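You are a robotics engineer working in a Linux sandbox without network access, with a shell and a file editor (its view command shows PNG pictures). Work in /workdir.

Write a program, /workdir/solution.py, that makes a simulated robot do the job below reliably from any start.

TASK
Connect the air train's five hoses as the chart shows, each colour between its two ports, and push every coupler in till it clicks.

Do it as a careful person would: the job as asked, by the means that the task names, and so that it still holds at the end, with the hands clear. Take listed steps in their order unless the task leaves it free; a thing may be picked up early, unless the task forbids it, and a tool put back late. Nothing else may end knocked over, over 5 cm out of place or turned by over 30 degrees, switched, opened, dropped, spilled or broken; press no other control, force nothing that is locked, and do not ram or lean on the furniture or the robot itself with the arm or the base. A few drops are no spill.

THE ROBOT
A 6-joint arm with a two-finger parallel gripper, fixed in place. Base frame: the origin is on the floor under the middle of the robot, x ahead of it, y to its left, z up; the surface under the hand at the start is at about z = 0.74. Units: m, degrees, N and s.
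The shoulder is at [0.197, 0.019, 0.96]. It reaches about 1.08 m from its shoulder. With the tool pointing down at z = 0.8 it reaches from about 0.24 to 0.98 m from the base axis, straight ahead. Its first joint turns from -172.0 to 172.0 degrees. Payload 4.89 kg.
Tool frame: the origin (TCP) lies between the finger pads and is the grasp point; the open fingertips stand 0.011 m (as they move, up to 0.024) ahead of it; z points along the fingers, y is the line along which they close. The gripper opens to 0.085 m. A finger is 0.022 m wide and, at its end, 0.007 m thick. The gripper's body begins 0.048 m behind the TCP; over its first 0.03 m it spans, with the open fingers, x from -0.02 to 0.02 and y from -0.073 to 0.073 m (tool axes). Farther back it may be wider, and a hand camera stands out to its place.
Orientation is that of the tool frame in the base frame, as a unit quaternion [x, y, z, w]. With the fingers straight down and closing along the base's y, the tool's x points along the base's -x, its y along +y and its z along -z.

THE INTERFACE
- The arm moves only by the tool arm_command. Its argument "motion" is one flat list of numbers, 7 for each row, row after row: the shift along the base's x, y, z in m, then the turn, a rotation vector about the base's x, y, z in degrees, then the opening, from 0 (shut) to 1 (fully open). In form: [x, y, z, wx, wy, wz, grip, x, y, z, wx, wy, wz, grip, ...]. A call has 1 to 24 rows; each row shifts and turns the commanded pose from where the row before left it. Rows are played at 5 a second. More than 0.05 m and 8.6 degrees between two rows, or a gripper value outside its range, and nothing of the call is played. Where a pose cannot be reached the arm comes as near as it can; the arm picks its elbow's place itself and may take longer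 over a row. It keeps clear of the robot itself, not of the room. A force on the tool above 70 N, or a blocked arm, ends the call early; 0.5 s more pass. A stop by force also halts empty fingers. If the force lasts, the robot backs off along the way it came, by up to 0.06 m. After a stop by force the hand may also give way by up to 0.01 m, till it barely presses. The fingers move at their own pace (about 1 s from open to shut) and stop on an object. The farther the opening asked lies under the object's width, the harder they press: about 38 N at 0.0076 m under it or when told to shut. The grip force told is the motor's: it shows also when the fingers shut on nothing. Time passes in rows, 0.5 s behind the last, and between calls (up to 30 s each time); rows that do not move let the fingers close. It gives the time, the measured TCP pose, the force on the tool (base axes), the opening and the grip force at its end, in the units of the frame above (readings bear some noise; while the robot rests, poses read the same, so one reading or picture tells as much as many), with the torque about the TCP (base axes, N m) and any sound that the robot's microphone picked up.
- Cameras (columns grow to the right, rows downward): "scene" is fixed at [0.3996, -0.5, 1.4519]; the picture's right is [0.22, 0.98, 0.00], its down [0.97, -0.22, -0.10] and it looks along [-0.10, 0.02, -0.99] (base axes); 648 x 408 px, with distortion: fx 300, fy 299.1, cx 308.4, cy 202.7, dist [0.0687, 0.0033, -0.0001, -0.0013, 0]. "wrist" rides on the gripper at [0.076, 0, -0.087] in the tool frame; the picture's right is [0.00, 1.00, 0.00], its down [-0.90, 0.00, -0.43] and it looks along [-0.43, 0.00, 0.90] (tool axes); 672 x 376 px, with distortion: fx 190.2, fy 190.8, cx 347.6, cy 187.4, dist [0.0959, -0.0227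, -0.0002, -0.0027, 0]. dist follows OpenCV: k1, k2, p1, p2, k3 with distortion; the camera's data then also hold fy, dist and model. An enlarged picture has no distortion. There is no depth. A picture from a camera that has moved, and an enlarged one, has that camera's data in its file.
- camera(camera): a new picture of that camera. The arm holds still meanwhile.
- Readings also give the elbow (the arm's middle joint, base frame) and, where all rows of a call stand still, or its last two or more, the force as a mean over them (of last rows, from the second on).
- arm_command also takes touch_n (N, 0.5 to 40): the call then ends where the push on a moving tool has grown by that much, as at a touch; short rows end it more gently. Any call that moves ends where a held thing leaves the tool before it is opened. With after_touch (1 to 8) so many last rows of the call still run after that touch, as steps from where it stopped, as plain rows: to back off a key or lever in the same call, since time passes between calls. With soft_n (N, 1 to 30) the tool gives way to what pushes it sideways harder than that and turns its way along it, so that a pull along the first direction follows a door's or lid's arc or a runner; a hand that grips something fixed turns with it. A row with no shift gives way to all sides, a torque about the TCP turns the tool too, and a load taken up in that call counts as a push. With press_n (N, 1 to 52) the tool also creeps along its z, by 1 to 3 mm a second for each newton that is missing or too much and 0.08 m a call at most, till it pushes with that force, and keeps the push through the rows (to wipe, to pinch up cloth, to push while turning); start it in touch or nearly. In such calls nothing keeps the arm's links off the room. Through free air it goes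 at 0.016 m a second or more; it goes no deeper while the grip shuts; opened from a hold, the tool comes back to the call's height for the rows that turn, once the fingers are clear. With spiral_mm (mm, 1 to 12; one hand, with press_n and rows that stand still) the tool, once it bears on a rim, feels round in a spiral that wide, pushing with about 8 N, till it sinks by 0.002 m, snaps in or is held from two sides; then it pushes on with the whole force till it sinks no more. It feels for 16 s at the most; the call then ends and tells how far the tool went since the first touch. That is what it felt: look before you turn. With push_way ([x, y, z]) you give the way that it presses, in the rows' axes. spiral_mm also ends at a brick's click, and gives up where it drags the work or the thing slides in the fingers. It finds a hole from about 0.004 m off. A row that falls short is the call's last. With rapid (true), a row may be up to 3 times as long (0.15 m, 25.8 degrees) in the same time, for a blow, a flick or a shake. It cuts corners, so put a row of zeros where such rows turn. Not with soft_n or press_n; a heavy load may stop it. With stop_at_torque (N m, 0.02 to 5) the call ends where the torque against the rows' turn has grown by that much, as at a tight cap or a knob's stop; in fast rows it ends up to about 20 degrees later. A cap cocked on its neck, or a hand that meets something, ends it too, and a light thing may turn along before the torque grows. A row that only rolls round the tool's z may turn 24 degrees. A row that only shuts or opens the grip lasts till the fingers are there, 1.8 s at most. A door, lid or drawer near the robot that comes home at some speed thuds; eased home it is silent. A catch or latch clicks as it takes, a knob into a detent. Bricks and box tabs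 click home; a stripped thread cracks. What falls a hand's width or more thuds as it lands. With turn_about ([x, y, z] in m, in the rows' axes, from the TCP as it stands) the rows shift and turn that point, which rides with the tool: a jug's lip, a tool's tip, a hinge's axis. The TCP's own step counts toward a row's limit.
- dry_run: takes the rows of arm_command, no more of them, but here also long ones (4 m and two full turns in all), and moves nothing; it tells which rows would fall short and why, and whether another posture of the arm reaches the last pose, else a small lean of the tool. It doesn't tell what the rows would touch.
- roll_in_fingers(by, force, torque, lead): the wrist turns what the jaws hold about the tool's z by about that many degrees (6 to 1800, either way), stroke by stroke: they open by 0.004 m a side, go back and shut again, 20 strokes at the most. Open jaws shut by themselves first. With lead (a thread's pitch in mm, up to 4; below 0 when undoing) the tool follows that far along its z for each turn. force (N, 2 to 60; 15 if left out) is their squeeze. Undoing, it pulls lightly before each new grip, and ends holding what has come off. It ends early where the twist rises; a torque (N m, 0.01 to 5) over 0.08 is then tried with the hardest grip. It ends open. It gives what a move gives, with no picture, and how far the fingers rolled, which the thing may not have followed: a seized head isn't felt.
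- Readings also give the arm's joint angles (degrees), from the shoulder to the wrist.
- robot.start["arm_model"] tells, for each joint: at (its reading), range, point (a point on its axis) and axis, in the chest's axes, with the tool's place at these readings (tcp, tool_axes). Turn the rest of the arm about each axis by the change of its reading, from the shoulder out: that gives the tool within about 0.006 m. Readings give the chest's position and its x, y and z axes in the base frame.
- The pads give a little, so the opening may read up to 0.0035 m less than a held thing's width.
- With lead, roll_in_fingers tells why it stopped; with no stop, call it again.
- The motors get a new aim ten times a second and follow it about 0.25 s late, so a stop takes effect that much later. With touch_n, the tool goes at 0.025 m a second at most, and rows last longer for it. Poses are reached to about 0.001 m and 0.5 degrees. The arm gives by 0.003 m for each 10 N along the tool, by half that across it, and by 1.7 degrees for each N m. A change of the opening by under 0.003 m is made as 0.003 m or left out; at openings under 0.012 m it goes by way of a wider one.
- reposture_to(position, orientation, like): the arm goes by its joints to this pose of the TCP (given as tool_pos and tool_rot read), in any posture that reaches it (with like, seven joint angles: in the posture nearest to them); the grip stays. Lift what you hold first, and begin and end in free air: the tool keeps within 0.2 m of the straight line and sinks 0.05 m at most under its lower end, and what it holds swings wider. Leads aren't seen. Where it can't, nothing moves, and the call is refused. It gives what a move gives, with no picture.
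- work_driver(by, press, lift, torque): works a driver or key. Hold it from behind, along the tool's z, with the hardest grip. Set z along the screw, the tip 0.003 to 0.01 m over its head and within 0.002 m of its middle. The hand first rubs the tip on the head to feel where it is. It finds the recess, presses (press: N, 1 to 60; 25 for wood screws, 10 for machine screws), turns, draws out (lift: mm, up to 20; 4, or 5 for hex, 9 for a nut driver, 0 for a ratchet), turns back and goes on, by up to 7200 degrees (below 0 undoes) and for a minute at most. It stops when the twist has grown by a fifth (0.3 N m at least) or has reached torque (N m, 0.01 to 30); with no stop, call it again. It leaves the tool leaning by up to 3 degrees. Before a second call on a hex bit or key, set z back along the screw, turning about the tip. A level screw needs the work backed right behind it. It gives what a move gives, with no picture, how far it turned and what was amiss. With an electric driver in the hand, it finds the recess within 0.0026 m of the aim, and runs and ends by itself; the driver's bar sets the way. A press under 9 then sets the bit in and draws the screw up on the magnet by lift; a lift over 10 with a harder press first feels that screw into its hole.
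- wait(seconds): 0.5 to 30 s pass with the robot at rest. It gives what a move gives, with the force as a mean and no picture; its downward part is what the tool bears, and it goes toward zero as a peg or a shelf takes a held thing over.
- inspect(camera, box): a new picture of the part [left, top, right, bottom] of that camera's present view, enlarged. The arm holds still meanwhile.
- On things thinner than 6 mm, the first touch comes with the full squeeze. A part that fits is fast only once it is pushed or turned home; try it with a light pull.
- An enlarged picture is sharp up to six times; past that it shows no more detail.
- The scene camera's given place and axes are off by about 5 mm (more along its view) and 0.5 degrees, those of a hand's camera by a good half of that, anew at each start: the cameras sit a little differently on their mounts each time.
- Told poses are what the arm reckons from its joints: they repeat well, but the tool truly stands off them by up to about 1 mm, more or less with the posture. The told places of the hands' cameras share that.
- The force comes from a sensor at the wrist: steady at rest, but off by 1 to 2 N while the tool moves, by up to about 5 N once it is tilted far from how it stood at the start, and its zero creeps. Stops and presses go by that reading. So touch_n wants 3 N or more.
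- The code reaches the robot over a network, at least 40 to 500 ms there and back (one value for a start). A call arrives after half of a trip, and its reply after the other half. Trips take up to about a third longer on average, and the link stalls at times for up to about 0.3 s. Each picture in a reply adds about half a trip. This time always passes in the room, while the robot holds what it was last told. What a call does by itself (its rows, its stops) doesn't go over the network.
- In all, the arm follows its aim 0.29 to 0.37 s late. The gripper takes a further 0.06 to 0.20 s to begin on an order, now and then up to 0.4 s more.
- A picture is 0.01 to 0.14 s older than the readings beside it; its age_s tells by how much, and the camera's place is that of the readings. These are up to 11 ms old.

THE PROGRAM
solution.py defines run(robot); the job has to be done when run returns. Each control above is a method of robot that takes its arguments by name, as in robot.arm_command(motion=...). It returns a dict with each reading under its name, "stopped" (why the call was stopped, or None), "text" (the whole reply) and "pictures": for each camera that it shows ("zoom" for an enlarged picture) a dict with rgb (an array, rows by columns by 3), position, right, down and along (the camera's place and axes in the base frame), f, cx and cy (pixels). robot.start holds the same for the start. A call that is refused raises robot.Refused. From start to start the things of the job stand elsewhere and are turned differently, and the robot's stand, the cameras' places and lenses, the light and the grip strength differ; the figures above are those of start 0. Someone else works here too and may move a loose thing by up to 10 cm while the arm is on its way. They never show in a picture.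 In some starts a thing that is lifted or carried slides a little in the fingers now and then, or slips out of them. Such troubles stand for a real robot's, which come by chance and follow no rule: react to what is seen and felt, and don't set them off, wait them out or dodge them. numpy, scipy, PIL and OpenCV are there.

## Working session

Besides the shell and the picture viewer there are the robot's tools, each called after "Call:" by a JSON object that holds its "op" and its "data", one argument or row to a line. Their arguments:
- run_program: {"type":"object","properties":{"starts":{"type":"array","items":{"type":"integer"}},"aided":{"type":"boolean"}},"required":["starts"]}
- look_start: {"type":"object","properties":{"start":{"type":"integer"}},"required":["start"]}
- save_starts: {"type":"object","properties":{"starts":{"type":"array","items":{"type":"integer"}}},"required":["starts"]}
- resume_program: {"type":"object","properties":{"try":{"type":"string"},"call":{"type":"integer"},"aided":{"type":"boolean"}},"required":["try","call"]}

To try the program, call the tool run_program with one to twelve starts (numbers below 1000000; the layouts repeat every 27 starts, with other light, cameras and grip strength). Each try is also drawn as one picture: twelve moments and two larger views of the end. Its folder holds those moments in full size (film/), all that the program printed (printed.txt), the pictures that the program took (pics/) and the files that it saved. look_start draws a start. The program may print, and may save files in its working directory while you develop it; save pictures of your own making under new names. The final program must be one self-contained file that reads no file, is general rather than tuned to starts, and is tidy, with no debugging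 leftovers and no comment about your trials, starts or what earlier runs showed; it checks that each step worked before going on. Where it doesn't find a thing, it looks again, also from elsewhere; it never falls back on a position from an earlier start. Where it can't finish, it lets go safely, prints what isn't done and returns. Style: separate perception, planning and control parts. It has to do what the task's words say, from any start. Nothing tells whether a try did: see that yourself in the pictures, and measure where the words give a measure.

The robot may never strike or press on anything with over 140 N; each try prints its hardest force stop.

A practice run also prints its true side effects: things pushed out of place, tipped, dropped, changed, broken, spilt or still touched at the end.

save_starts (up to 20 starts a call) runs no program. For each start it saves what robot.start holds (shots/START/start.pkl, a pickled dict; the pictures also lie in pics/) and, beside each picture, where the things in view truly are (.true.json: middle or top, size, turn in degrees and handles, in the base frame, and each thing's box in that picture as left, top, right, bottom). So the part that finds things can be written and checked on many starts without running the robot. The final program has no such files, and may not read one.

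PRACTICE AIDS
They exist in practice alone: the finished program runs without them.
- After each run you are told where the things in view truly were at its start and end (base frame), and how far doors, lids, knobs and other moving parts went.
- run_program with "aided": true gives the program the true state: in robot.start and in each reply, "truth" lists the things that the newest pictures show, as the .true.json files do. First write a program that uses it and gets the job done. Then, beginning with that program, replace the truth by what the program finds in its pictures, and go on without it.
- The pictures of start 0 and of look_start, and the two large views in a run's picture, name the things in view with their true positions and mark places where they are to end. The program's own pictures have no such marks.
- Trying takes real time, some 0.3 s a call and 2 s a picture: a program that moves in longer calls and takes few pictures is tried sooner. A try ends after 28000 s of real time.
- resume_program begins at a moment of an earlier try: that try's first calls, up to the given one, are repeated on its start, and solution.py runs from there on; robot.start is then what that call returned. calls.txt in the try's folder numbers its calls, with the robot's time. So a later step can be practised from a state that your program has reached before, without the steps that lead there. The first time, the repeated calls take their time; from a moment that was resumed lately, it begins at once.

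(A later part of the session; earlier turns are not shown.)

```bash
cd /workdir; cat src/40_arm.py; cat /tmp/x4.py; cat /tmp/tell.py; cat tools/build.sh
```

```text
# ----------------------------------------------------------------------------
# 4. Control
# ----------------------------------------------------------------------------

class Trouble(Exception):
    """A step didn't work; the job looks again and goes on from what it sees."""


class Arm:
    """Moves the hand between poses, takes its pictures and keeps what was heard."""

    def __init__(self, robot):
        self.robot = robot
        self.reading = robot.start
        self.sounds = []
        self.mount = np.zeros(6)
        self.grip = min(robot.start["finger_gap"] / FULL_OPENING, 1.0)
        self.pose = self.measured()

    def measured(self):
        axes = Rotation.from_quat(self.reading["tool_rot"]).as_matrix()
        return Pose.of(np.array(self.reading["tool_pos"]), axes)

    @property
    def gap(self):
        return self.reading["finger_gap"]

    @property
    def holding(self):
        return self.grip == 0.0 and self.gap > 0.003

    @property
    def force(self):
        return np.array(self.reading.get("mean force", self.reading["contact_force"]))

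    def _listen(self, reply):
        if reply.get("heard"):
            self.sounds.append(str(reply["heard"]))
        return reply

    def heard(self, sound, since=0):
        return any(sound in noise for noise in self.sounds[since:])

    def _play(self, rows, **options):
        motion = [float(value) for row in rows for value in row]
        self.reading = self._listen(self.robot.arm_command(motion=motion, **options))
        if self.reading["stopped"]:
            self.pose = self.measured()
        return not self.reading["stopped"]

    def move(self, *goals, step=0.04, turn=8.0, settle=0, **options):
        """Go through the poses. False where the arm was stopped or ends off the last one."""
        for attempt in range(2):
            path = [self.pose]
            for goal in goals[-1:] if attempt else goals:
                path += path[-1].way_to(goal, step, turn)
            path += [path[-1]] * settle
            while len(path) > 1:
                part, path = path[:25], path[24:]
                rows = [[*(b.position - a.position),
                         *Rotation.from_matrix(b.axes @ a.axes.T).as_rotvec(degrees=True), self.grip]
                        for a, b in zip(part, part[1:])]
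                self.pose = part[-1]
                if not self._play(rows, **options):
                    return False
            there = self.measured()
            off = np.linalg.norm(there.position - self.pose.position)
            askew = np.degrees(Rotation.from_matrix(there.axes @ self.pose.axes.T).magnitude())
            if off < 0.0028 + 0.0004 * np.linalg.norm(self.force) and askew < 1.5:
                return True
            print("   off", round(off * 1e3, 1), round(askew, 1), self.force, self.reading["joint angles"])  # DEV
            self.pose = there
            if np.linalg.norm(self.force) > 8.0:
                break
        return False

    def set_gap(self, gap):
        self.grip = gap / FULL_OPENING
        self._play([[0.0] * 6 + [self.grip]])

    def spread(self, gap, force):
        """Open the fingers while their tips bear on what is under them."""
        grips = [self.grip] * 2 + [*np.linspace(self.grip, gap / FULL_OPENING, 7)]
        self._play([[0.0] * 6 + [grip] for grip in grips], press_n=force)
        self.grip, self.pose = grips[-1], self.measured()

    def press_in(self, way, force, search):
        """Feel for a bore within `search` and push into it."""
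        self._play([[0.0] * 6 + [self.grip]], press_n=force, spiral_mm=search * 1000,
                   push_way=[float(value) for value in way])
        self.pose = self.measured()

    def look(self, zoom, u=0.517, v=0.5):
        """An enlarged view round the point (u, v), given as shares of the hand camera's picture."""
        height, width = self.robot.start["pictures"]["wrist"]["rgb"].shape[:2]
        half = 0.5 / zoom
        u, v = np.clip([u, v], half, 1 - half)
        box = [round(value) for value in
               (width * (u - half), height * (v - half), width * (u + half), height * (v + half))]
        reply = self._listen(self.robot.inspect(camera="wrist", box=box))
        return View(reply["pictures"]["zoom"], self.mount)

    def look_at(self, point, zoom):
        """An enlarged view round a point in the room."""
        lens = self.robot.start["pictures"]["wrist"]
        start_axes = Rotation.from_quat(self.robot.start["tool_rot"]).as_matrix()
        in_tool = (point - self.pose.position) @ self.pose.axes - CAMERA_IN_TOOL
        right, down, depth = (start_axes @ in_tool) @ np.column_stack([lens["right"], lens["down"], lens["along"]])
        height, width = lens["rgb"].shape[:2]
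        return self.look(zoom, (lens["cx"] + lens["f"] * right / depth) / width,
                         (lens["cy"] + lens["f"] * down / depth) / height)

def _tell(self,colour,tag):
    r=self.arm.robot.camera(camera="scene")
    out=[];L=lambda p:(self.train.local(np.array(p))-BENCH_Z*UP)
    for t in r.get("truth",{}).get("things",[]) if isinstance(r.get("truth"),dict) else r.get("truth",[]):
        if t["name"]==colour+" coupler" and np.linalg.norm(np.array(t["centre"])-self.arm.pose.position)>0.035:
            out.append((L(t["centre"]).round(2).tolist(),t.get("tilt")))
        if t["name"]==colour+" hose":
            c=L(t["corners"]);out.append(("rear",c[c[:,0].argmin()].round(2).tolist()))
    print(tag,L(self.arm.pose.position).round(2),out)
Job.tell=_tell
def _cycle(self,colour,hold,port,S,verbose):
    arm,T=self.arm,self.train
    G=hold.pose_for(T.port(port)-0.032*T.axes[:,0],NOSE[1],T.heading)
    s=T.place(*S,BENCH_Z);u=unit((G.position-s)*[1,1,0])
    def at(r,z,tilt): return Pose(s+r*u+z*UP+0.05*(1-r/0.3)*T.axes[:,0],T.heading,tilt)
    arm.move(arm.pose.at_height(BENCH_Z+0.3),step=0.02)
    ok=arm.move(at(0,0.62,45),step=0.02,settle=5);self.tell(colour,f"{port} {S} top {ok}")
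    for r,z,tilt in ((0.0,0.55,45),(0.12,0.48,40),(0.2,0.4,30),(0.26,0.3,20)):
        arm.move(at(r,z,tilt),step=0.02,settle=verbose)
        if verbose:self.tell(colour,"  ")
    arm.move(G.shifted(-0.03*T.axes[:,0]).at_height(BENCH_Z+0.19),step=0.02)
    if verbose:self.tell(colour,"  ")
    arm.move(G,step=0.02,settle=1);self.tell(colour,"  end")
Job.cycle=_cycle
def _work(self):
    self.locate_train()
    loose=self.survey()
    c=max(loose["blue"],key=lambda c:self.train.local(c.centre)[0])
    hold=self.take(self.examine(c))
    self.cycle("blue",hold,"drier out",(-0.22,0.05),1)
    self.cycle("blue",hold,"drier out",(-0.22,0.05),0)
    self.cycle("blue",hold,"cylinder out",(-0.24,-0.08),0)
    self.cycle("blue",hold,"cylinder out",(-0.15,-0.08),0)
    self.cycle("blue",hold,"cylinder in",(-0.26,-0.05),0)
Job.work=_work
def _tell(self,colour,tag):
    r=self.arm.robot.camera(camera="scene")
    out=[];L=lambda p:(self.train.local(np.array(p))-BENCH_Z*UP)
    for t in r.get("truth",{}).get("things",[]) if isinstance(r.get("truth"),dict) else r.get("truth",[]):
        if t["name"]==colour+" coupler" and np.linalg.norm(np.array(t["centre"])-self.arm.pose.position)>0.035:
            out.append((L(t["centre"]).round(2).tolist(),t.get("tilt")))
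        if t["name"]==colour+" hose":
            c=L(t["corners"]);out.append(("rear",c[c[:,0].argmin()].round(2).tolist()))
    print(tag,L(self.arm.pose.position).round(2),out)
Job.tell=_tell
#!/bin/bash
cd /workdir
if [ "$1" = final ]; then cat src/*.py | grep -v '# DEV$' > solution.py; else cat src/*.py $1 tools/devwrap.py > solution.py; fi
python3 -m py_compile solution.py
```

```bash
cd /workdir; sed -n 145,175p src/50_job.py; cat src/20_map.py src/25_fit.py
```

```text
            raise Trouble("the fingers closed on the wrong thing")
        self.failed_pinches.pop()

    def back_out(self, coupler, distance=0.0):
        """Draw the held end back along the bench by `distance`, and on till it is out from under the ports."""
        shift = -distance * coupler.axis
        foremost = max(self.train.local(coupler.at(along) + shift)[0] for along in (TAIL[0], NOSE[1]))
        shift = shift - max(foremost + 0.045, 0.0) * self.train.axes[:, 0]
        if shift.any():
            goal = kept_off(self.arm.pose.shifted(shift + 0.003 * UP), self.train, 0.005)
            if not self.arm.move(goal, step=0.005, touch_n=8.0):
                raise Trouble(f"the {coupler.colour} hose is caught")

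    def take(self, near):
        """Grip a coupler's sleeve, from above or by running along its hose. None where that can't be done."""
        arm, coupler = self.arm, near.coupler
        clear, tight = near.direct_grasp(), near.tight_grasp()
        way = next((way for way in near.sliding_grasps() if self.untried(way[0])), None)
        run_up = 0.0
        if coupler.score > 0.5 and clear is not None and self.untried(clear):
            print("   direct", round(coupler.score, 2))  # DEV
            self.come_down(clear, GRASP_GAP)
        elif coupler.score > 0.65 and tight is not None and self.untried(tight):
            print("   tight", round(coupler.score, 2))  # DEV
            self.come_down(tight, TIGHT_GAP)
        elif coupler.score > 0.45 and way is not None:
            print("   sliding", round(coupler.score, 2), round(np.linalg.norm(way[0].position - way[-1].position), 3))  # DEV
            self.come_down(way[0], HOSE_GAP)
            for gap in (0.036, 0.025):
                arm.set_gap(gap)
            if not arm.move(*[pose.shifted(0.001 * UP) for pose in way[1:]], way[-1], step=0.005, touch_n=8.0):

class BenchMap:
    """The paints lying on a part of the bench, seen straight from above in the train's axes."""
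    LEVEL = BENCH_Z + 0.006

    def __init__(self, views, train, ahead, left, cell=0.001):
        self.train, self.cell, self.eye = train, cell, views[0].origin
        self.corner = np.array([ahead[0], left[0]])
        rows, columns = np.meshgrid(np.arange(*ahead, cell), np.arange(*left, cell), indexing="ij")
        local = np.stack([rows, columns, np.full_like(rows, self.LEVEL)], axis=-1)
        points = train.place(0, 0, 0) + local @ train.axes.T
        self.seen = np.zeros(rows.shape, bool)
        self.paint = {colour: np.zeros(rows.shape, np.float32) for colour in CHART}
        for view in views:
            fresh = view.shows(points) & ~self.seen & (rows < 0.008)
            for colour, layer in self.paint.items():
                layer[fresh] = view.sample(view.colours[colour], points)[fresh]
            self.seen |= fresh
        self.paint["black"][rows < 0.006 - BENCH_DEPTH] = 0.0
        self.taken = np.clip(sum(self.paint.values()), 0.0, 1.0)

    def cells(self, points):
        return ((points[..., :2] - self.train.middle) @ self.train.axes[:2, :2] - self.corner) / self.cell

    def read(self, layer, points):
        """The layer's values at these points (x, y, ...) of the room."""
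        return ndimage.map_coordinates(layer, np.moveaxis(self.cells(points), -1, 0), order=1, output=np.float32)

    def cast(self, points, z):
        """Where things at these points (x, y, ...) and this height show on the map."""
        return self.eye[:2] + (points[..., :2] - self.eye[:2]) * (self.eye[2] - self.LEVEL) / (self.eye[2] - z)

    def point(self, row, column):
        return self.train.place(*(self.corner + self.cell * np.array([row, column])), BENCH_Z + SLEEVE[2])


def patch(along, across, step=0.002):
    """Points (along, across) that fill a rectangle."""
    spans = [np.linspace(low, high, max(2, round((high - low) / step) + 1)) for low, high in (along, across)]
    return np.stack(np.meshgrid(*spans), axis=-1).reshape(-1, 2)


def both_sides(points):
    return np.vstack([points, points * [1, -1]])


def laid_out(points, centres, headings):
    """Points (along, across) put at each of the centres and headings."""
    angle = np.radians(headings)[..., None]
    along, across = points.T
    return np.asarray(centres)[..., None, :2] + np.stack(
        [along * np.cos(angle) - across * np.sin(angle), along * np.sin(angle) + across * np.cos(angle)], axis=-1)


def coupler_scores(bench, colour, centres, headings):
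    """How well couplers of this colour at these places fit the map (about 1 at best)."""
    own, brass = bench.paint[colour], bench.paint["yellow"]
    others = np.clip(bench.taken - own - (brass if colour != "yellow" else 0), 0.0, 1.0)

    def share(layer, points):
        return bench.read(layer, laid_out(points, centres, headings)).mean(axis=-1)

    def shown(layer, points):
        return share(layer, points) + 0.6 * share(others, points)

    sleeve = patch((-0.010, 0.010), (-0.006, 0.006), 0.003)
    nose = patch((0.018, 0.025), (-0.002, 0.002))
    tail = patch((-0.0185, -0.0165), (-0.002, 0.002))
    hose = patch((-0.034, -0.026), (-0.001, 0.001))
    beside = both_sides(np.vstack([patch((0.019, 0.027), (0.0075, 0.0085)), patch((-0.028, -0.020), (0.008, 0.009)),
                                   patch((-0.008, 0.008), (0.0115, 0.0125), 0.004)]))
    beyond = patch((0.033, 0.037), (-0.002, 0.002))
    score = (0.45 * shown(own, sleeve) + 0.3 * shown(brass, nose) + 0.1 * shown(brass, tail)
             + 0.15 * shown(own, hose) - 0.25 * share(own, beside)
             - (0.3 if colour == "yellow" else 0.05) * share(own, beyond))
    if colour != "yellow":
        score -= 0.2 * share(brass, hose) + 0.2 * share(brass, beyond) * share(brass, beside)
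    return score * (share(own, sleeve) > 0.4) * (share(brass, nose) + share(brass, tail) > 0.3)


def find_couplers(bench, colour, least):
    """The couplers of one colour that lie on the map, the surest first."""
    width = ndimage.uniform_filter(bench.paint[colour], round(0.013 / bench.cell))
    near_brass = ndimage.maximum_filter(bench.paint["yellow"], round(0.04 / bench.cell)) > 0.5
    stride = round(0.002 / bench.cell)
    cells = np.argwhere(((width > 0.5) & near_brass)[::stride, ::stride]) * stride
    if not len(cells):
        return []
    centres = np.array([bench.point(*cell) for cell in cells])
    headings = np.arange(0.0, 360.0, 7.5)
    scores = coupler_scores(bench, colour, centres[:, None], headings[None])
    found = []
    while scores.max() > least:
        index, turn = np.unravel_index(scores.argmax(), scores.shape)
        best = Coupler(colour, centres[index], headings[turn], score=float(scores.max()))
        found.append(best)
        along, across = ((centres - best.centre) @ np.column_stack([best.axis, np.cross(UP, best.axis)])).T
        scores[(np.abs(along) < 0.026) & (np.abs(across) < 0.012)] = 0.0
    return found


TRAIL_STEP = 0.005


def trace_hose(bench, coupler, length):
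    """Follow a hose on the map from its coupler's tail, also where other things cross it."""
    own = ndimage.gaussian_filter(bench.paint[coupler.colour], 0.0015 / bench.cell)
    guide = own + 0.5 * np.clip(bench.taken - bench.paint[coupler.colour], 0.0, 1.0)
    feeler = patch((0.003, 0.018), (-0.001, 0.001), 0.003)
    turns = np.arange(-32.0, 33.0, 4.0)
    trail, heading, hidden = [coupler.at(TAIL[0])], coupler.heading + 180.0, 0
    while len(trail) * TRAIL_STEP < length and hidden < 8:
        support = bench.read(guide, laid_out(feeler, trail[-1], heading + turns)).mean(axis=-1)
        if support.max() < 0.3:
            break
        heading += turns[np.argmax(support - 0.003 * np.abs(turns))]
        trail.append(trail[-1] + TRAIL_STEP * direction(heading))
        hidden = 0 if bench.read(own, trail[-1][None])[0] > 0.4 else hidden + 1
    return np.array(trail[:len(trail) - hidden])


def lying_over(bench, coupler, length):
    """The colours that cross over a coupler or over this much of its hose."""
    line = np.vstack([np.linspace(coupler.at(0.01), coupler.at(-0.01), 5), trace_hose(bench, coupler, length)[2:]])
    hidden = bench.read(bench.paint[coupler.colour], line) < 0.3
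    return {colour for colour, layer in bench.paint.items() if np.any(hidden & (bench.read(layer, line) > 0.7))}


def follow_from_port(bench, colour, port):
    """The loose end of a hose that sits in this port, from where its trail on the map ends:
    the coupler as it would lie there, and the trail back from it."""
    sleeve = bench.train.port(port) - SLEEVE[1] * bench.train.axes[:, 0]
    plugged = Coupler(colour, np.append(bench.cast(sleeve, PORT_Z), BENCH_Z + SLEEVE[2]), bench.train.heading)
    trail = trace_hose(bench, plugged, HOSE_LENGTH)[::-1]
    if len(trail) < 10:
        return None, trail
    heading = heading_of(trail[0] - trail[5])
    rest = HOSE_LENGTH - TRAIL_STEP * len(trail) - TAIL[0]
    return Coupler(colour, trail[0] + rest * direction(heading), heading), trail


def snapped(bench, colour, trail):
    """A trail from another map, set on the hose as this map shows it."""
    own = ndimage.gaussian_filter(bench.paint[colour], 0.002 / bench.cell)
    across = unit(np.cross(UP, np.gradient(trail, axis=0)))
    asides = np.arange(-0.016, 0.0161, 0.0005)
    support = bench.read(own, trail[:, None] + asides[:, None] * across[:, None])
    best = np.argmax(ndimage.gaussian_filter1d(support, 1.0, axis=0) - 8.0 * np.abs(asides), axis=1)
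    return trail + asides[best, None] * across


def find_obstacles(bench, coupler, trail):
    """Where the map shows something other than this coupler and this stretch of its hose.
    The shadows that line things don't count."""
    def band(line, radius):
        mask = np.zeros(bench.seen.shape, np.uint8)
        cells = np.round(bench.cells(np.array(line))[:, ::-1]).astype(np.int32)
        return cv2.polylines(mask, [cells], False, 1, round(2 * (radius + 0.0025) / bench.cell)) > 0

    tail, sleeve, nose = [band([coupler.at(start + 0.002), coupler.at(end - 0.002)], radius)
                          for start, end, radius in (TAIL, SLEEVE, NOSE)]
    own = tail | sleeve | nose | band(trail, HOSE_RADIUS)
    lining = ndimage.distance_transform_edt(bench.taken - bench.paint["black"] < 0.5) * bench.cell < 0.003
    excused = dict.fromkeys(CHART, False) | {"yellow": tail | nose, "black": own | lining}
    excused[coupler.colour] = excused[coupler.colour] | own
    things = np.any([(layer > 0.55) > excused[colour] for colour, layer in bench.paint.items()], axis=0) | ~bench.seen
    return ndimage.binary_opening(things, np.ones((4, 4))).astype(np.uint8)


def silhouette_depths(origin, rays, coupler, parts):
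    """How far inside the outline of each part (a cylinder on the coupler's axis) each ray passes."""
    offset = origin - coupler.centre
    cosine = rays @ coupler.axis
    sine = np.sqrt(np.maximum(1.0 - cosine ** 2, 1e-4))
    aside = np.abs(np.cross(rays, coupler.axis) @ offset) / sine
    along = offset @ coupler.axis + cosine * (cosine * (offset @ coupler.axis) - rays @ offset) / sine ** 2
    depths = []
    for start, end, radius in parts:
        chord = np.sqrt(np.maximum(radius ** 2 - aside ** 2, 0.0)) * np.abs(cosine)
        depths.append(np.minimum(radius - aside, chord + sine * np.minimum(along - start, end - along)))
    return depths


class CouplerModel:
    """Compares the pixels round a coupler with what a coupler in a given pose would show.
    `port` is the (mouth, heading) of a port near by, whose brass mustn't be taken for the coupler's."""
    PARTS = [(-0.034, TAIL[0], HOSE_RADIUS), TAIL, SLEEVE, NOSE]

    def __init__(self, view, near, margin, port=None):
        self.colour = near.colour
        self.origin = view.origin
        distance = (near.centre - view.origin) @ view.axes[:, 2]
        stride = max(1, round(0.0005 * view.focal / distance))
        self.pixel_mm = 1000 * stride * distance / view.focal
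        pixels = np.stack(np.meshgrid(*[np.arange(0, size, stride) for size in view.size]), axis=-1).reshape(-1, 2)
        rays = view.rays(pixels.astype(float))
        inside = np.max(silhouette_depths(self.origin, rays, near, self.PARTS[1:]), axis=0) > -margin
        off_port = np.ones(len(rays), bool)
        if port is not None:
            off_port = silhouette_depths(self.origin, rays, Coupler("", *port), [(0.0, 0.014, 0.013)])[0] < 0
            between_pads = silhouette_depths(self.origin, rays, near, [(-0.1, 0.1, 0.006)])[0] > 0
            inside &= off_port & between_pads | (near.colour != "yellow")
        self.rays, self.brass_counts, (columns, rows) = rays[inside], off_port[inside], pixels[inside].T
        paints = {colour: layer[rows, columns] for colour, layer in view.colours.items()}
        self.brass = cv2.morphologyEx(view.colours["yellow"], cv2.MORPH_CLOSE, np.ones((5, 5)))[rows, columns]
        self.own = paints[near.colour]
        self.open = 1.0 - np.clip(sum(paints[colour] for colour in ("red", "green", "blue")
                                      if colour != near.colour), 0.0, 1.0) * 0.7

    def drawn(self, coupler, blur, swell):
        """How much paint and how much brass each pixel would show."""
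        depths = silhouette_depths(self.origin, self.rays, coupler, self.PARTS)
        eye = (self.origin - coupler.centre) @ coupler.axis
        paint, brass, free = 0.0, 0.0, 1.0
        for part, depth in sorted(zip(self.PARTS, depths), key=lambda pair: abs(eye - np.mean(pair[0][:2]))):
            cover = free * expit((depth + swell) / blur)
            free = free - cover
            paint, brass = (paint, brass + cover) if part in (TAIL, NOSE) else (paint + cover, brass)
        return paint, brass

    def errors(self, coupler, blur, swell=0.0):
        paint, brass = self.drawn(coupler, blur, swell)
        if self.colour == "yellow":
            errors = [paint + brass - self.brass]
        elif self.colour == "black":
            errors = [(brass - self.brass) * self.brass_counts, 0.5 * paint * (1.0 - self.own)]
        else:
            errors = [(brass - self.brass) * self.brass_counts, paint - self.own]
        return (np.array(errors) * self.open).ravel() * self.pixel_mm

    def agreement(self, coupler):
        """The share of the coupler that shows as it should."""
        paint, brass = self.drawn(coupler, 0.0003, 0.0)
        paint_seen = np.sum(paint * self.own) / max(np.sum(paint), 1.0)
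        brass = brass * self.brass_counts
        brass_seen = np.sum(brass * self.brass) / max(np.sum(brass), 1.0)
        return float(min(paint_seen + 0.15, brass_seen)) * (np.sum(paint) * self.pixel_mm ** 2 > 150)


def nudged(coupler, change):
    """The coupler shifted (along, to the left, up) and turned (heading, pitch).
    A pitched coupler has rocked on to an edge of its sleeve, which raises it."""
    along, left, up, heading, pitch = change[:5]
    up = up + SLEEVE[1] * np.sin(np.radians(np.hypot(pitch, 1.0) - 1.0))
    shift = along * direction(coupler.heading) + left * direction(coupler.heading + 90.0) + up * UP
    return replace(coupler, centre=coupler.centre + shift,
                   heading=coupler.heading + heading, pitch=coupler.pitch + pitch)


def fit_coupler(view, guess, spread, starts=((0, 0, 0, 0, 0),), port=None):
    """Refine a coupler's pose in a close view. `spread` tells how far each of the five
    figures of nudged() may be off, `starts` where to begin. Its score is its agreement."""
    spread, starts = np.append(spread, 0.0003), np.array(starts, float)
    model = CouplerModel(view, guess, 0.005 + np.abs(starts[:, :3]).max(), port)
    if len(model.rays) < 100:
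        return replace(guess, score=0.0)
    costs = [np.sum(model.errors(nudged(guess, start), 0.001) ** 2) + np.sum((start / spread[:5]) ** 2)
             for start in starts]
    scaled = np.append(starts[np.argmin(costs)], 0.0) / spread
    for blur, margin in ((0.0008, 0.004), (0.0003, 0.002)):
        model = CouplerModel(view, nudged(guess, scaled * spread), margin, port)

        def misfit(step):
            change = (scaled + step) * spread
            return np.append(model.errors(nudged(guess, change), blur, change[5]), scaled + step)

        scaled = scaled + least_squares(misfit, np.zeros(6), max_nfev=25).x
    fitted = nudged(guess, scaled * spread)
    return replace(fitted, score=model.agreement(fitted))


def fit_lying(view, guess):
    return fit_coupler(view, guess, (0.005, 0.003, 0.0005, 6.0, 1.0))


def fit_held(view, guess, port):
    starts = [(along, 0, 0, 0, pitch) for along in np.arange(-0.009, 0.0121, 0.003) for pitch in range(-20, 11, 5)]
    return fit_coupler(view, guess, (0.005, 0.0015, 0.0003, 0.7, 8.0), starts, port)


def port_state(view, train, name, colour):
    """'empty', 'home', 'partly in' or 'unclear'."""
    if find_bore(view, train, name, 0.004) is not None:
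        return "empty"
    home = Coupler(colour, train.port(name) - SLEEVE[1] * train.axes[:, 0], train.heading)
    fitted = fit_coupler(view, home, (0.006, 0.001, 0.0003, 2.0, 1.0),
                         [(-out, 0, 0, 0, 0) for out in np.arange(0, 0.013, 0.002)], (train.port(name), train.heading))
    out = (home.centre - fitted.centre) @ train.axes[:, 0]
    print("   port", name, round(out * 1e3, 1), round(fitted.score, 2))  # DEV
    if fitted.score < 0.5:
        return "unclear"
    return "home" if out < 0.0022 else "partly in"
```

```bash
cd /workdir; cat src/10_view.py; cat tools/devwrap.py tools/lg.sh tools/res.py; ls tools runs | tail -80; nproc
```

```text
# ----------------------------------------------------------------------------
# 2. Perception
# ----------------------------------------------------------------------------

class View:
    """An undistorted picture and its camera. `mount` corrects the camera's told
    place (3 shifts) and axes (a rotation vector), both in the camera's axes."""

    def __init__(self, picture, mount=np.zeros(6)):
        self.picture = picture
        told = np.column_stack([picture["right"], picture["down"], picture["along"]])
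        self.origin = np.asarray(picture["position"]) + told @ mount[:3]
        self.axes = told @ Rotation.from_rotvec(mount[3:]).as_matrix()
        self.focal = picture["f"]
        self.centre = np.array([picture["cx"], picture["cy"]])
        self.size = np.array(picture["rgb"].shape[1::-1])

    def project(self, points):
        seen = (points - self.origin) @ self.axes
        return self.centre + self.focal * seen[..., :2] / np.maximum(seen[..., 2:], 1e-3)

    def shows(self, points, margin=2):
        pixels = self.project(points)
        return np.all((pixels >= margin) & (pixels < self.size - margin), axis=-1)

    def rays(self, pixels):
        flat = (pixels - self.centre) / self.focal
        return unit(np.concatenate([flat, np.ones_like(flat[..., :1])], axis=-1) @ self.axes.T)

    def on_level(self, pixels, z):
        rays = self.rays(pixels)
        return self.origin + rays * (z - self.origin[2]) / np.minimum(rays[..., 2:], -1e-3)

    def sample(self, image, points):
        """The image's values at a 2-D array of points in the room."""
        pixels = self.project(points).astype(np.float32)
        return cv2.remap(image, pixels[..., 0], pixels[..., 1], cv2.INTER_LINEAR)

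    @cached_property
    def balanced(self):
        """The picture scaled so that the grey bench reads (1, 1, 1)."""
        image = cv2.GaussianBlur(self.picture["rgb"].astype(np.float32), (0, 0), 0.7)
        pixels = image[::4, ::4].reshape(-1, 3)
        top = pixels.max(axis=1)
        plain = (np.ptp(pixels, axis=1) < 0.3 * top) & (top > 0.5 * np.percentile(top, 85))
        return image / np.maximum(np.median(pixels[plain] if plain.any() else pixels, axis=0), 1.0)

    @cached_property
    def colours(self):
        """For each paint, how surely every pixel shows it (0 to 1). Brass counts as yellow."""
        hue, saturation, value = cv2.split(cv2.cvtColor(self.balanced, cv2.COLOR_RGB2HSV))

        def paint(middle, spread, least):
            return (expit((spread - np.abs(wrapped(hue - middle))) / 2.5)
                    * expit((saturation - least) / 0.04) * expit((saturation * value - 0.10) / 0.02))

        maps = {"red": paint(358, 20, 0.40), "yellow": paint(45, 23, 0.40),
                "green": paint(130, 35, 0.33), "blue": paint(220, 22, 0.36)}
        maps["black"] = expit((0.52 - value) / 0.04) * np.clip(1.0 - sum(maps.values()), 0.0, 1.0)
        return {name: sure.astype(np.float32) for name, sure in maps.items()}


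def find_train(view):
    """The pose of the port pattern among the picture's brass spots, or None."""
    count, _, stats, middles = cv2.connectedComponentsWithStats(
        (view.colours["yellow"] > 0.5).astype(np.uint8))
    if count < 2:
        return None
    spots = view.on_level(middles[1:], PORT_Z)
    scale = np.abs((spots - view.origin) @ view.axes[:, 2]) / view.focal
    area = stats[1:, cv2.CC_STAT_AREA] * scale ** 2
    spots = spots[(area > 6e-5) & (area < 1.2e-3) & (np.linalg.norm(spots[:, :2], axis=1) < 1.3), :2]
    lefts = np.array(list(PORTS.values()))
    best, best_score = None, 6.5
    for i, first in enumerate(spots):
        for second in spots[:i]:
            span = np.linalg.norm(first - second)
            if span < 0.2:
                continue
            left = (first - second) / span
            if first[0] * left[1] - first[1] * left[0] < 0:
                left = -left
            reach = (first - second) @ left
            for k, m in zip(*np.nonzero(np.abs(lefts[:, None] - lefts - reach) < 0.015)):
                middle = (first + second - (lefts[k] + lefts[m]) * left) / 2
                misses = np.linalg.norm(middle + lefts[:, None, None] * left - spots, axis=2).min(axis=1)
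                score = np.sum(np.clip(1 - (misses / 0.018) ** 2, 0, 1))
                if score > best_score:
                    ahead = np.array([left[1], -left[0]])
                    best_score = score
                    best = Train(middle - ahead * PORT_LENGTH / 2, heading_of(ahead))
    return best


def find_bore(view, train, name, reach):
    """The pixel of a port's open bore within `reach` of where it is expected, or None."""
    mouth, cell = train.port(name), 0.0004
    if not view.shows(mouth, margin=12):
        return None
    steps = np.arange(-reach - 0.011, reach + 0.011, cell)
    grid = mouth + steps[None, :, None] * train.axes[:, 1] + steps[:, None, None] * UP
    patch = view.sample(view.balanced, grid)
    yellowness = patch[..., :2].mean(axis=2) - patch[..., 2]
    brass = np.clip(yellowness / max(0.6 * np.percentile(yellowness, 95), 0.1), 0.0, 1.0)
    radius = np.hypot(*np.mgrid[-25:26, -25:26]) * cell
    ring, bore = (radius > 0.0063) & (radius < 0.0095), radius < 0.0035
    fit = cv2.matchTemplate(brass, (ring / ring.sum() - bore / bore.sum()).astype(np.float32), cv2.TM_CCORR)
    row, column = np.unravel_index(fit.argmax(), fit.shape)
    window = np.s_[row:row + 51, column:column + 51]
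    if fit[row, column] < 0.5 or np.percentile(brass[window][ring], 10) < 0.5:
        return None
    weight = np.clip(0.7 - brass[window], 0, None) * (radius < 0.0072)
    if weight.sum() < 1.0:
        return None
    return view.project(np.tensordot(weight, grid[window], 2) / weight.sum())


def calibrate(pictures, train):
    """Fit the train's pose and the camera's mount to the bores in several pictures.
    Gives (train, mount), or None where too few bores are seen or they don't agree."""
    def misfit(values):
        fitted, mount = Train(values[:2], values[2]), values[3:]
        views = [View(picture, mount) for picture in pictures]
        errors = [(views[i].project(fitted.port(name)) - pixel) / views[i].focal / 0.002
                  for i, name, pixel in sightings]
        return np.concatenate(errors + [mount[:3] / 0.002, mount[3:] / 0.004])

    sightings = [(i, name, find_bore(view, train, name, 0.016))
                 for i, view in enumerate(map(View, pictures)) for name in PORTS]
    sightings = [sighting for sighting in sightings if sighting[2] is not None]
    if len(sightings) < 12 or len({name for _, name, _ in sightings}) < 7:
        return None
    start = np.concatenate([train.middle, [train.heading], np.zeros(6)])
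    result = least_squares(misfit, start, loss="soft_l1", f_scale=2.0, x_scale="jac")
    if np.median(np.abs(result.fun[:2 * len(sightings)])) > 1.5:
        return None
    return Train(result.x[:2], result.x[2]), result.x[3:]


# ---- development wrapper (not part of the final program)
import pickle as _pk, sys as _sys, traceback as _tb, time as _time
class _Rec:
    def __init__(s,r):
        if 'wrist' not in (r.start.get('pictures') or {}): r.start['pictures']=r.camera(camera='wrist')['pictures']
        s.r=r;s.start=r.start;s.Refused=r.Refused;s.log=[('start',{},s.strip(r.start))]
    @staticmethod
    def strip(o):
        o=dict(o)
        if o.get('pictures'):o['pictures']={c:{k:v for k,v in p.items() if k!='rgb'} for c,p in o['pictures'].items()}
        return o
    def __getattr__(s,n):
        def f(**kw):
            o=getattr(s.r,n)(**kw);s.log.append((n,kw,s.strip(o)));return o
        return f
_run=run
def run(robot):
    global print
    r=_Rec(robot);out=open('log.txt','w');_p=__builtins__['print'] if isinstance(__builtins__,dict) else __builtins__.print
    def print(*a):_p(f'[{len(r.log)-1}]',*a,file=out,flush=True)
    np.set_printoptions(precision=4,suppress=True,linewidth=200)
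    t=_time.process_time()
    try:_run(r)
    except Exception:
        _tb.print_exc(file=out);_p(_tb.format_exc()[-400:])
    finally:
        print('cpu',round(_time.process_time()-t,1));out.close();_pk.dump(r.log,open('rec.pkl','wb'));_p(''.join(open('log.txt').readlines()[-2:])[-200:].strip())
#!/bin/bash
# compact log
for d in "$@"; do echo "== $d"; grep -v -e '] train' -e ' off ' -e 'short -\?[01]\.' -e 'under$' $d/log.txt | sed -E -e 's/Trying again: (the )?/!/' -e 's/ +/ /g' -e 's/\[ /[/g' -e 's/ \]/]/g' -e "s/'//g" -e 's/ it sank and.*//' -e 's/ 0.76[0-9]*\]/]/' -e 's/ was \[[^]]*\] [-0-9.]+//' -e 's/push \[snap\] .*/OK/' -e 's/held \[([-0-9.]+) [^]]*\]/h \1/' -e 's/([0-9]\.[0-9]{2})[0-9]+/\1/g' | awk '/\] (end|lost)/{printf "\n%s",$0;next}{sub(/^\[[0-9]+\]/,"");printf " |%s",$0}END{print ""}' | sed -E 's/\] end /] /; s/ \| port [a-z ]+ -?[01]\.[0-9] 0\.[5-9][0-9]*//g'; done
# usage: res.py run call [rounds] [extra.py] : dev build that resumes with that run's train and the ports truly plugged at that call
import sys,re,pickle,subprocess,os;sys.path.insert(0,'/workdir/tools')
from off import *
exec(source())
d='runs/'+sys.argv[1];call=int(sys.argv[2])
t=open(f'{d}/log.txt').read()
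m=re.search(r'middle=array\(\[(.*?)\]\), heading=np.float64\((.*?)\)\) \[(.*?)\]',t)
pl=set();cur=None
for line in t.splitlines():
    mm=re.match(r'\[(\d+)\] (.*)',line)
    if not mm or int(mm[1])>call: continue
    e=re.match(r'end \w+ ([a-z ]+?) \[',mm[2])
    if e: cur=e[1]
    if mm[2].startswith('resumed'): pl=set(eval(mm[2][8:]))
    if "push ['snap']" in mm[2]: pl.add(cur)
x=f'''
def _locate(self):
    self.train=Train(np.array([{m[1]}]),np.float64({m[2]}));self.arm.mount=np.array({[float(v) for v in m[3].split()]});self.plugged=set({sorted(pl)})
    print("train", self.train, self.arm.mount);print("resumed",sorted(self.plugged))
Job.locate_train=_locate
MOST_ROUNDS={sys.argv[3] if len(sys.argv)>3 else 24}
'''
if len(sys.argv)>4: x+=open(sys.argv[4]).read()
open('/tmp/res_extra.py','w').write(x);subprocess.run(['tools/build.sh','/tmp/res_extra.py']);print(sorted(pl))
runs:
002_start1
004_start0
005_start0
006_start0
007_start0
008_start0
009_start0
010_start1
010_start14
010_start17
010_start19
010_start20
010_start25
010_start4
010_start8
011_start0
011_start5
011_start9
012_start9
013_start0
013_start12
013_start2
013_start3
013_start4
013_start5
013_start8
013_start9
014_start4
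015_start4
016_start0
017_start0
017_start1
017_start12
017_start14
017_start2
017_start20
017_start21
017_start3
017_start4
017_start9
018_start0
019_start11
019_start12
019_start14
019_start20
019_start3
019_start8
020_start0
021_start8
022_start2

tools:
base.py
build.sh
calls.py
devwrap.py
held.py
lg.sh
mont.py
off.py
res.py
seq.py
show.py
tri.py
tri2.py
2
```

```bash
cd /workdir; cat tools/seq.py tools/off.py; tools/lg.sh runs/019_start3 runs/019_start20 runs/019_start8; ls runs/019_start8 runs/019_start8/pics | head -40
```

```text
# usage: seq.py run out.png cols [first last]  : ortho pictures of every survey
import sys,re;sys.path.insert(0,'/workdir/tools')
from off import *
exec(source())
d=sys.argv[1];log=load(d)
t=open(f'{d}/log.txt').read()
m=re.search(r'middle=array\(\[(.*?)\]\), heading=np.float64\((.*?)\)\) \[(.*?)\]',t)
train=Train(np.array(eval(m[1])),float(m[2]));mount=np.array(m[3].split(),float)
ends={int(a):b for a,b in re.findall(r'\[(\d+)\] end (\w+ [a-z ]+)',t)}
lo,hi=(int(sys.argv[4]),int(sys.argv[5])) if len(sys.argv)>4 else (0,9999)
ims=[]
for i,lab in ends.items():
    if not lo<=i<=hi: continue
    vs=[View(log[k][2]['pictures']['zoom'],mount) for k in (i-1,i)]
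    a,l=np.meshgrid(np.arange(0.02,-0.40,-0.002),np.arange(0.5,-0.55,-0.002),indexing='ij')
    P=train.place(0,0,0)+np.stack([a,l,a*0+0.746],-1)@train.axes.T
    im=np.zeros(a.shape+(3,),np.uint8)
    for v in vs[::-1]:
        s=v.shows(P);im[s]=v.sample(v.picture['rgb'],P)[s]
    im=np.ascontiguousarray(im[:,:,::-1]);cv2.putText(im,f'{i} next: {lab}',(3,200),0,0.45,(0,0,255),1)
    ims.append(im)
c=int(sys.argv[3])
while len(ims)%c: ims.append(ims[0]*0)
cv2.imwrite(sys.argv[2],np.vstack([np.hstack(ims[k:k+c]) for k in range(0,len(ims),c)]))
import pickle,glob,sys,os,cv2,numpy as np
sys.path.insert(0,'/workdir/tools');from mont import mont
np.set_printoptions(precision=4,suppress=True,linewidth=200)
def source(): return ''.join(open(f).read() for f in sorted(glob.glob('/workdir/src/*.py')))
def load(d):
    log=pickle.load(open(f'{d}/rec.pkl','rb'))
    files=sorted(f for f in glob.glob(f'{d}/pics/*_zoom.png'))
    n=sum(1 for _,_,o in log if 'zoom' in o.get('pictures',{}))
    files=files[len(files)-n:];k=0
    for name,kw,o in log:
        for c,p in o.get('pictures',{}).items():
            if c=='zoom':p['rgb']=cv2.imread(files[k])[:,:,::-1].copy();p['file']=files[k];k+=1
            elif os.path.exists(f'{d}/pics/000_{c}.png'):p['rgb']=cv2.imread(f'{d}/pics/000_{c}.png')[:,:,::-1].copy()
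    return log
def zooms(log): return [(i,o['pictures']['zoom']) for i,(n,kw,o) in enumerate(log) if 'zoom' in o.get('pictures',{})]
PAL={'red':(255,0,0),'yellow':(255,230,0),'green':(0,200,0),'blue':(0,60,255),'black':(0,0,0)}
def paint(maps):
    im=np.full(maps['red'].shape+(3,),255.)
    for k,c in PAL.items(): im+=maps[k][...,None]*(np.array(c)-255)
    return np.clip(im,0,255).astype(np.uint8)
== runs/019_start3

[15] yellow cylinder out [-0.18 -0.00] 75 0.97 rrbbggyykk | direct 0.87 | h -4.5 14.6 0.92 | OK
[32] yellow oil trap in [-0.25 -0.06] 83 0.99 rrbbggykk | tight 0.86 | short 13.5 | spread 11.0 | short 5.2 | spread 1.7 | h 3.5 13.5 0.92 | !yellow coupler didnt go into oil trap in and was laid down.
[62] yellow oil trap in [-0.19 -0.09] 68 0.99 rrbbggykk | direct 0.88 | h -3.2 12.1 0.91 | OK
[78] blue drier out [-0.22 -0.07] 45 0.94 rrbbggkk | direct 0.79 | h -0.8 10.3 0.72 | OK
[94] blue flowmeter in [-0.29 -0.00] 90 0.96 rrbggkk | direct 0.79 | h -2.5 12.8 0.7 | OK
[110] red drier in [-0.12 -0.00] -105 0.93 rrggkk | direct 0.83 | under blue | h 0.1 13.5 0.69 | OK
[125] red pump out [-0.05 -0.24] -82 0.9 rggkk | draw to [-0.11 -0.24] -100 | !there is no room to take the red hose.
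[134] red pump out [-0.05 -0.24] -82 0.88 rggkk | draw to [-0.11 -0.24] -100 | !there is no room to take the red hose.
[143] red pump out [-0.05 -0.24] -82 0.89 rggkk | draw to [-0.11 -0.24] -100 | !there is no room to take the red hose.
[152] red pump out [-0.05 -0.24] -82 0.89 rggkk | draw to [-0.11 -0.24] -100 | !there is no room to take the red hose.
[161] red pump out [-0.05 -0.24] -82 0.88 rggkk | draw to [-0.11 -0.24] -100 | !there is no room to take the red hose.
[170] red pump out [-0.05 -0.24] -82 0.89 rggkk | draw to [-0.11 -0.24] -100 | !there is no room to take the red hose.
[180] red pump out [-0.05 -0.24] -82 0.9 rggkk | draw to [-0.11 -0.24] -100 | !there is no room to take the red hose.
[189] red pump out [-0.05 -0.24] -82 0.87 rggkk | draw to [-0.11 -0.24] -100 | !there is no room to take the red hose.
[198] green cylinder in [-0.07 0.15] -112 0.88 rggkk | rake [-0.04 0.18] | short 23.1
[208] black gas counter in [-0.26 0.08] -90 0.95 rggkk | direct 0.85 | h -1.3 13.3 0.77 | OK
[225] black oil trap out [-0.04 0.32] 0 0.61 rggk | !no black coupler lies where one seemed to.
[238] lost gas counter in 63 [-0.32 0.33] | hose 14 [-0.26 0.31]
[256] black oil trap out [-0.04 0.32] 0 0.64 rggk | !no black coupler lies where one seemed to.
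[269] lost gas counter in 65 [-0.32 0.37] | !there is no room to take the black hose.
[281] black oil trap out [-0.03 0.31] 0 0.55 rgk | draw to [-0.06 0.47] 39 | hose 3 [-0.06 0.30] | !black hose is caught.
[301] lost gas counter in 66 [-0.32 0.38] | !there is no room to take the black hose.
[310] green cylinder in [-0.07 0.15] -112 0.89 rgg | rake [-0.04 0.18]
[319] green cylinder in [-0.13 0.17] -127 0.92 rgg | direct 0.82 | under black | h -0.9 13.2 0.71 | OK
[336] green flowmeter out [-0.00 -0.00] 8 0.63 rgk | draw to [-0.06 0.04] 26 | hose 8 [-0.06 -0.01]
[350] green flowmeter out [-0.07 0.04] 30 0.9 rgk | direct 0.8 | under blue red | h -1. 13.1 0.72 | OK
[365] black oil trap out [-0.17 -0.07] -112 0.65 rk | draw to [-0.27 0.00] -139 | !there is no room to take the black hose.
[374] black oil trap out [-0.13 -0.08] -60 0.62 rk | !no black coupler lies where one seemed to. | Not done: red to pump out, black to oil trap out. | cpu 61.1
== runs/019_start20

[15] yellow cylinder out [-0.15 -0.05] 60 0.99 rrbbggyykk | direct 0.88 | h -2.9 17.0 0.93 | OK
[32] yellow oil trap in [-0.12 -0.19] 75 0.97 rrbbggykk | direct 0.87 | h -2.7 14.3 0.91 | OK
[48] green flowmeter out [-0.09 0.05] -60 0.97 rrbbggkk | direct 0.85 | under black red | h -2.4 9.4 0.7 | OK
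[63] green cylinder in [-0.17 0.03] -98 0.9 rrbbgkk | direct 0.82 | under black red | h -2.8 13.1 0.64 | OK
[78] black gas counter in [-0.15 -0.02] -98 0.83 rrbbkk | tight 0.82 | short 6.2 | spread 2.0 | short 5.9 | spread 0.7 | short 5.8 | spread -2.3 | short 2.4 | h -10.8 26.5 0.66 | push [] [5.2 1.1 -3.5] | h -15.7 18.7 0.76 | !black coupler didnt go into gas counter in and was laid down.
[120] black gas counter in [-0.27 0.01] -90 0.92 rrbbkk | tight 0.88 | short 5.4 | spread 2.3 | short 2.9 | h -8.4 5.5 0.82 | OK
[148] lost gas counter in 62 [-0.32 0.31] | hose 12 [-0.26 0.30]
[173] lost gas counter in 63 [-0.32 0.32] | !there is no room to take the black hose.
[188] black oil trap out [-0.04 0.33] 0 0.55 rrbbk | !no black coupler lies where one seemed to.
[201] lost gas counter in 63 [-0.32 0.32] | !there is no room to take the black hose.
[216] lost gas counter in 63 [-0.32 0.32] | !there is no room to take the black hose.
[231] lost gas counter in 63 [-0.32 0.32] | !there is no room to take the black hose.
[241] red drier in [-0.03 -0.08] -23 0.96 rrbb | hose 46 [-0.26 0.00] | tow [-0.22 0.18 0.77]
[254] red drier in [-0.13 -0.04] -68 0.93 rrbb | tight 0.83 | h -2.1 16.9 0.59 | OK
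[271] red pump out [-0.14 -0.01] 37 0.57 rbb | !no red coupler lies where one seemed to.
[278] red pump out [-0.12 0.00] 37 0.61 rbb | tight 0.68 | short 11.9 | spread 1.6 | short 14.6 | spread 6.5 | short 14.9 | spread 7.5 | short 14.8 | spread 9.0 | short 13.5 | spread 11.1 | !fingers came down on something.
[310] red pump out [-0.13 0.02] 45 0.96 rbb | tight 0.83 | h -0.8 13.4 0.65 | OK
[326] blue drier out [-0.22 -0.15] 105 0.91 bb | tight 0.85 | under yellow | h -1. 13.3 0.65 | OK
[341] blue flowmeter in [-0.25 -0.10] 90 0.92 b | direct 0.79 | h -0.7 12.9 0.67 | OK
[364] lost gas counter in 63 [-0.32 0.32] | !there is no room to take the black hose.
[379] lost gas counter in 63 [-0.32 0.32] | !there is no room to take the black hose.
[394] lost gas counter in 63 [-0.32 0.32] | !there is no room to take the black hose.
[410] lost gas counter in 63 [-0.32 0.32] | !there is no room to take the black hose.
[426] lost gas counter in 63 [-0.32 0.32] | !there is no room to take the black hose.
[441] lost gas counter in 63 [-0.32 0.32] | !there is no room to take the black hose.
[456] lost gas counter in 63 [-0.32 0.32] | !there is no room to take the black hose.
[471] lost gas counter in 63 [-0.32 0.32] | !there is no room to take the black hose.
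[486] lost gas counter in 63 [-0.32 0.32] | !there is no room to take the black hose. | Not done: black to oil trap out. | cpu 55.8
== runs/019_start8

[15] yellow oil trap in [-0.10 -0.09] 105 0.98 rrbbggyykk | direct 0.87 | h -1.6 15.2 0.92 | OK
[32] yellow cylinder out [-0.02 -0.03] 15 0.93 rrbbggykk | draw to [-0.09 -0.22] -33 | hose 10 [-0.09 -0.05]
[48] yellow cylinder out [-0.10 -0.24] -45 0.99 rrbbggykk | direct 0.87 | h -3.8 15.3 0.92 | OK
[64] blue drier out [-0.22 -0.05] 60 0.93 rrbbggkk | direct 0.77 | h 0.1 13.0 0.67 | OK
[80] blue flowmeter in [-0.23 -0.00] 75 0.89 rrbggkk | direct 0.76 | h -1.9 12.6 0.69 | OK
[96] red drier in [-0.15 0.00] -105 0.96 rrggkk | direct 0.83 | under blue | h -2.5 13.0 0.64 | OK
[111] red pump out [-0.06 -0.17] -52 0.88 rggkk | draw to [-0.11 -0.22] -70 | hose 41 [-0.21 -0.01]
[132] red pump out [-0.07 -0.02] -7 0.57 rggkk | !no red coupler lies where one seemed to.
[145] lost drier in 111 [-0.02 -0.01] | draw to [-0.06 0.04] 32 | hose 11 [-0.07 -0.02] | short 4.3 | spread -2.4
[164] red pump out [-0.05 0.05] 38 0.93 rggkk | direct 0.8 | h 0.2 13.5 0.67 | OK
[181] green cylinder in [-0.10 0.11] -67 0.89 ggkk | tight 0.83 | short 14.0 | spread 10.0 | short 10.8 | spread 4.6 | short 9.3 | spread 4.1 | short 9.5 | spread 0.1 | short 9.1 | spread -0.5 | !fingers came down on something.
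[213] green cylinder in [-0.09 0.11] -67 0.96 ggkk | sliding 0.82 0.06 | under blue | h -3.2 12.5 0.67 | OK
[233] green flowmeter out [-0.02 0.07] 45 0.72 gkk | draw to [-0.15 0.15] 84 | hose 8 [-0.06 0.03]
[247] green flowmeter out [-0.13 0.10] 75 0.88 gkk | tight 0.77 | short 5.9 | spread 2.2 | short 5.9 | spread 1.8 | short 6.0 | spread 0.8 | short 6.2 | spread 1.5 | short 6.3 | spread 1.8 | !fingers came down on something.
[279] green flowmeter out [-0.14 0.09] 83 0.91 gkk | tight 0.77 | short 5.7 | spread 1.8 | short 5.8 | spread 1.9 | short 5.9 | spread 2.2 | short 5.8 | spread 1.0 | short 5.7 | spread 1.4 | !fingers came down on something.
[311] green flowmeter out [-0.14 0.09] 83 0.88 gkk | sliding 0.77 0.07 | gap 0.00 | !fingers closed on the wrong thing.
[325] green flowmeter out [-0.13 0.10] 75 0.88 gkk | tight 0.77 | short 6.1 | spread 2.5 | short 5.8 | spread 0.7 | short 6.1 | spread 1.3 | short 6.1 | spread 1.8 | short 10.7 | spread 2.3 | !fingers came down on something.
[357] green flowmeter out [-0.13 0.09] 83 0.9 gkk | sliding 0.78 0.07 | gap 0.00 | !fingers closed on the wrong thing.
[371] green flowmeter out [-0.13 0.11] 75 0.91 gkk | draw to [-0.17 0.13] 87 | hose 19 [-0.16 0.00]
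[386] green flowmeter out [-0.16 0.12] 90 0.9 gkk | direct 0.79 | under blue red black | h -0.2 18.5 0.59 | OK
[401] black gas counter in [-0.23 0.16] -97 0.91 kk | direct 0.84 | h -3.9 12.8 0.75 | OK
[418] black oil trap out [-0.29 0.13] -97 0.94 k | direct 0.84 | h -4.2 13.0 0.77 | OK | All five hoses are connected and clicked home. | cpu 47.4
runs/019_start8:
calls.txt
film
film.png
log.txt
pics
printed.txt
rec.pkl
solution.py

runs/019_start8/pics:
000_scene.json
000_scene.png
000_wrist.json
000_wrist.png
002_zoom.json
002_zoom.png
005_zoom.json
005_zoom.png
007_zoom.json
007_zoom.png
010_zoom.json
010_zoom.png
012_zoom.json
012_zoom.png
015_zoom.json
015_zoom.png
017_zoom.json
017_zoom.png
018_zoom.json
018_zoom.png
021_zoom.json
021_zoom.png
032_zoom.json
032_zoom.png
040_zoom.json
040_zoom.png
041_zoom.json
041_zoom.png
044_zoom.json
```

```bash
cd /workdir; python3 tools/seq.py runs/019_start8 /tmp/s8.png 3 0 260
```

```text
(no output)
```

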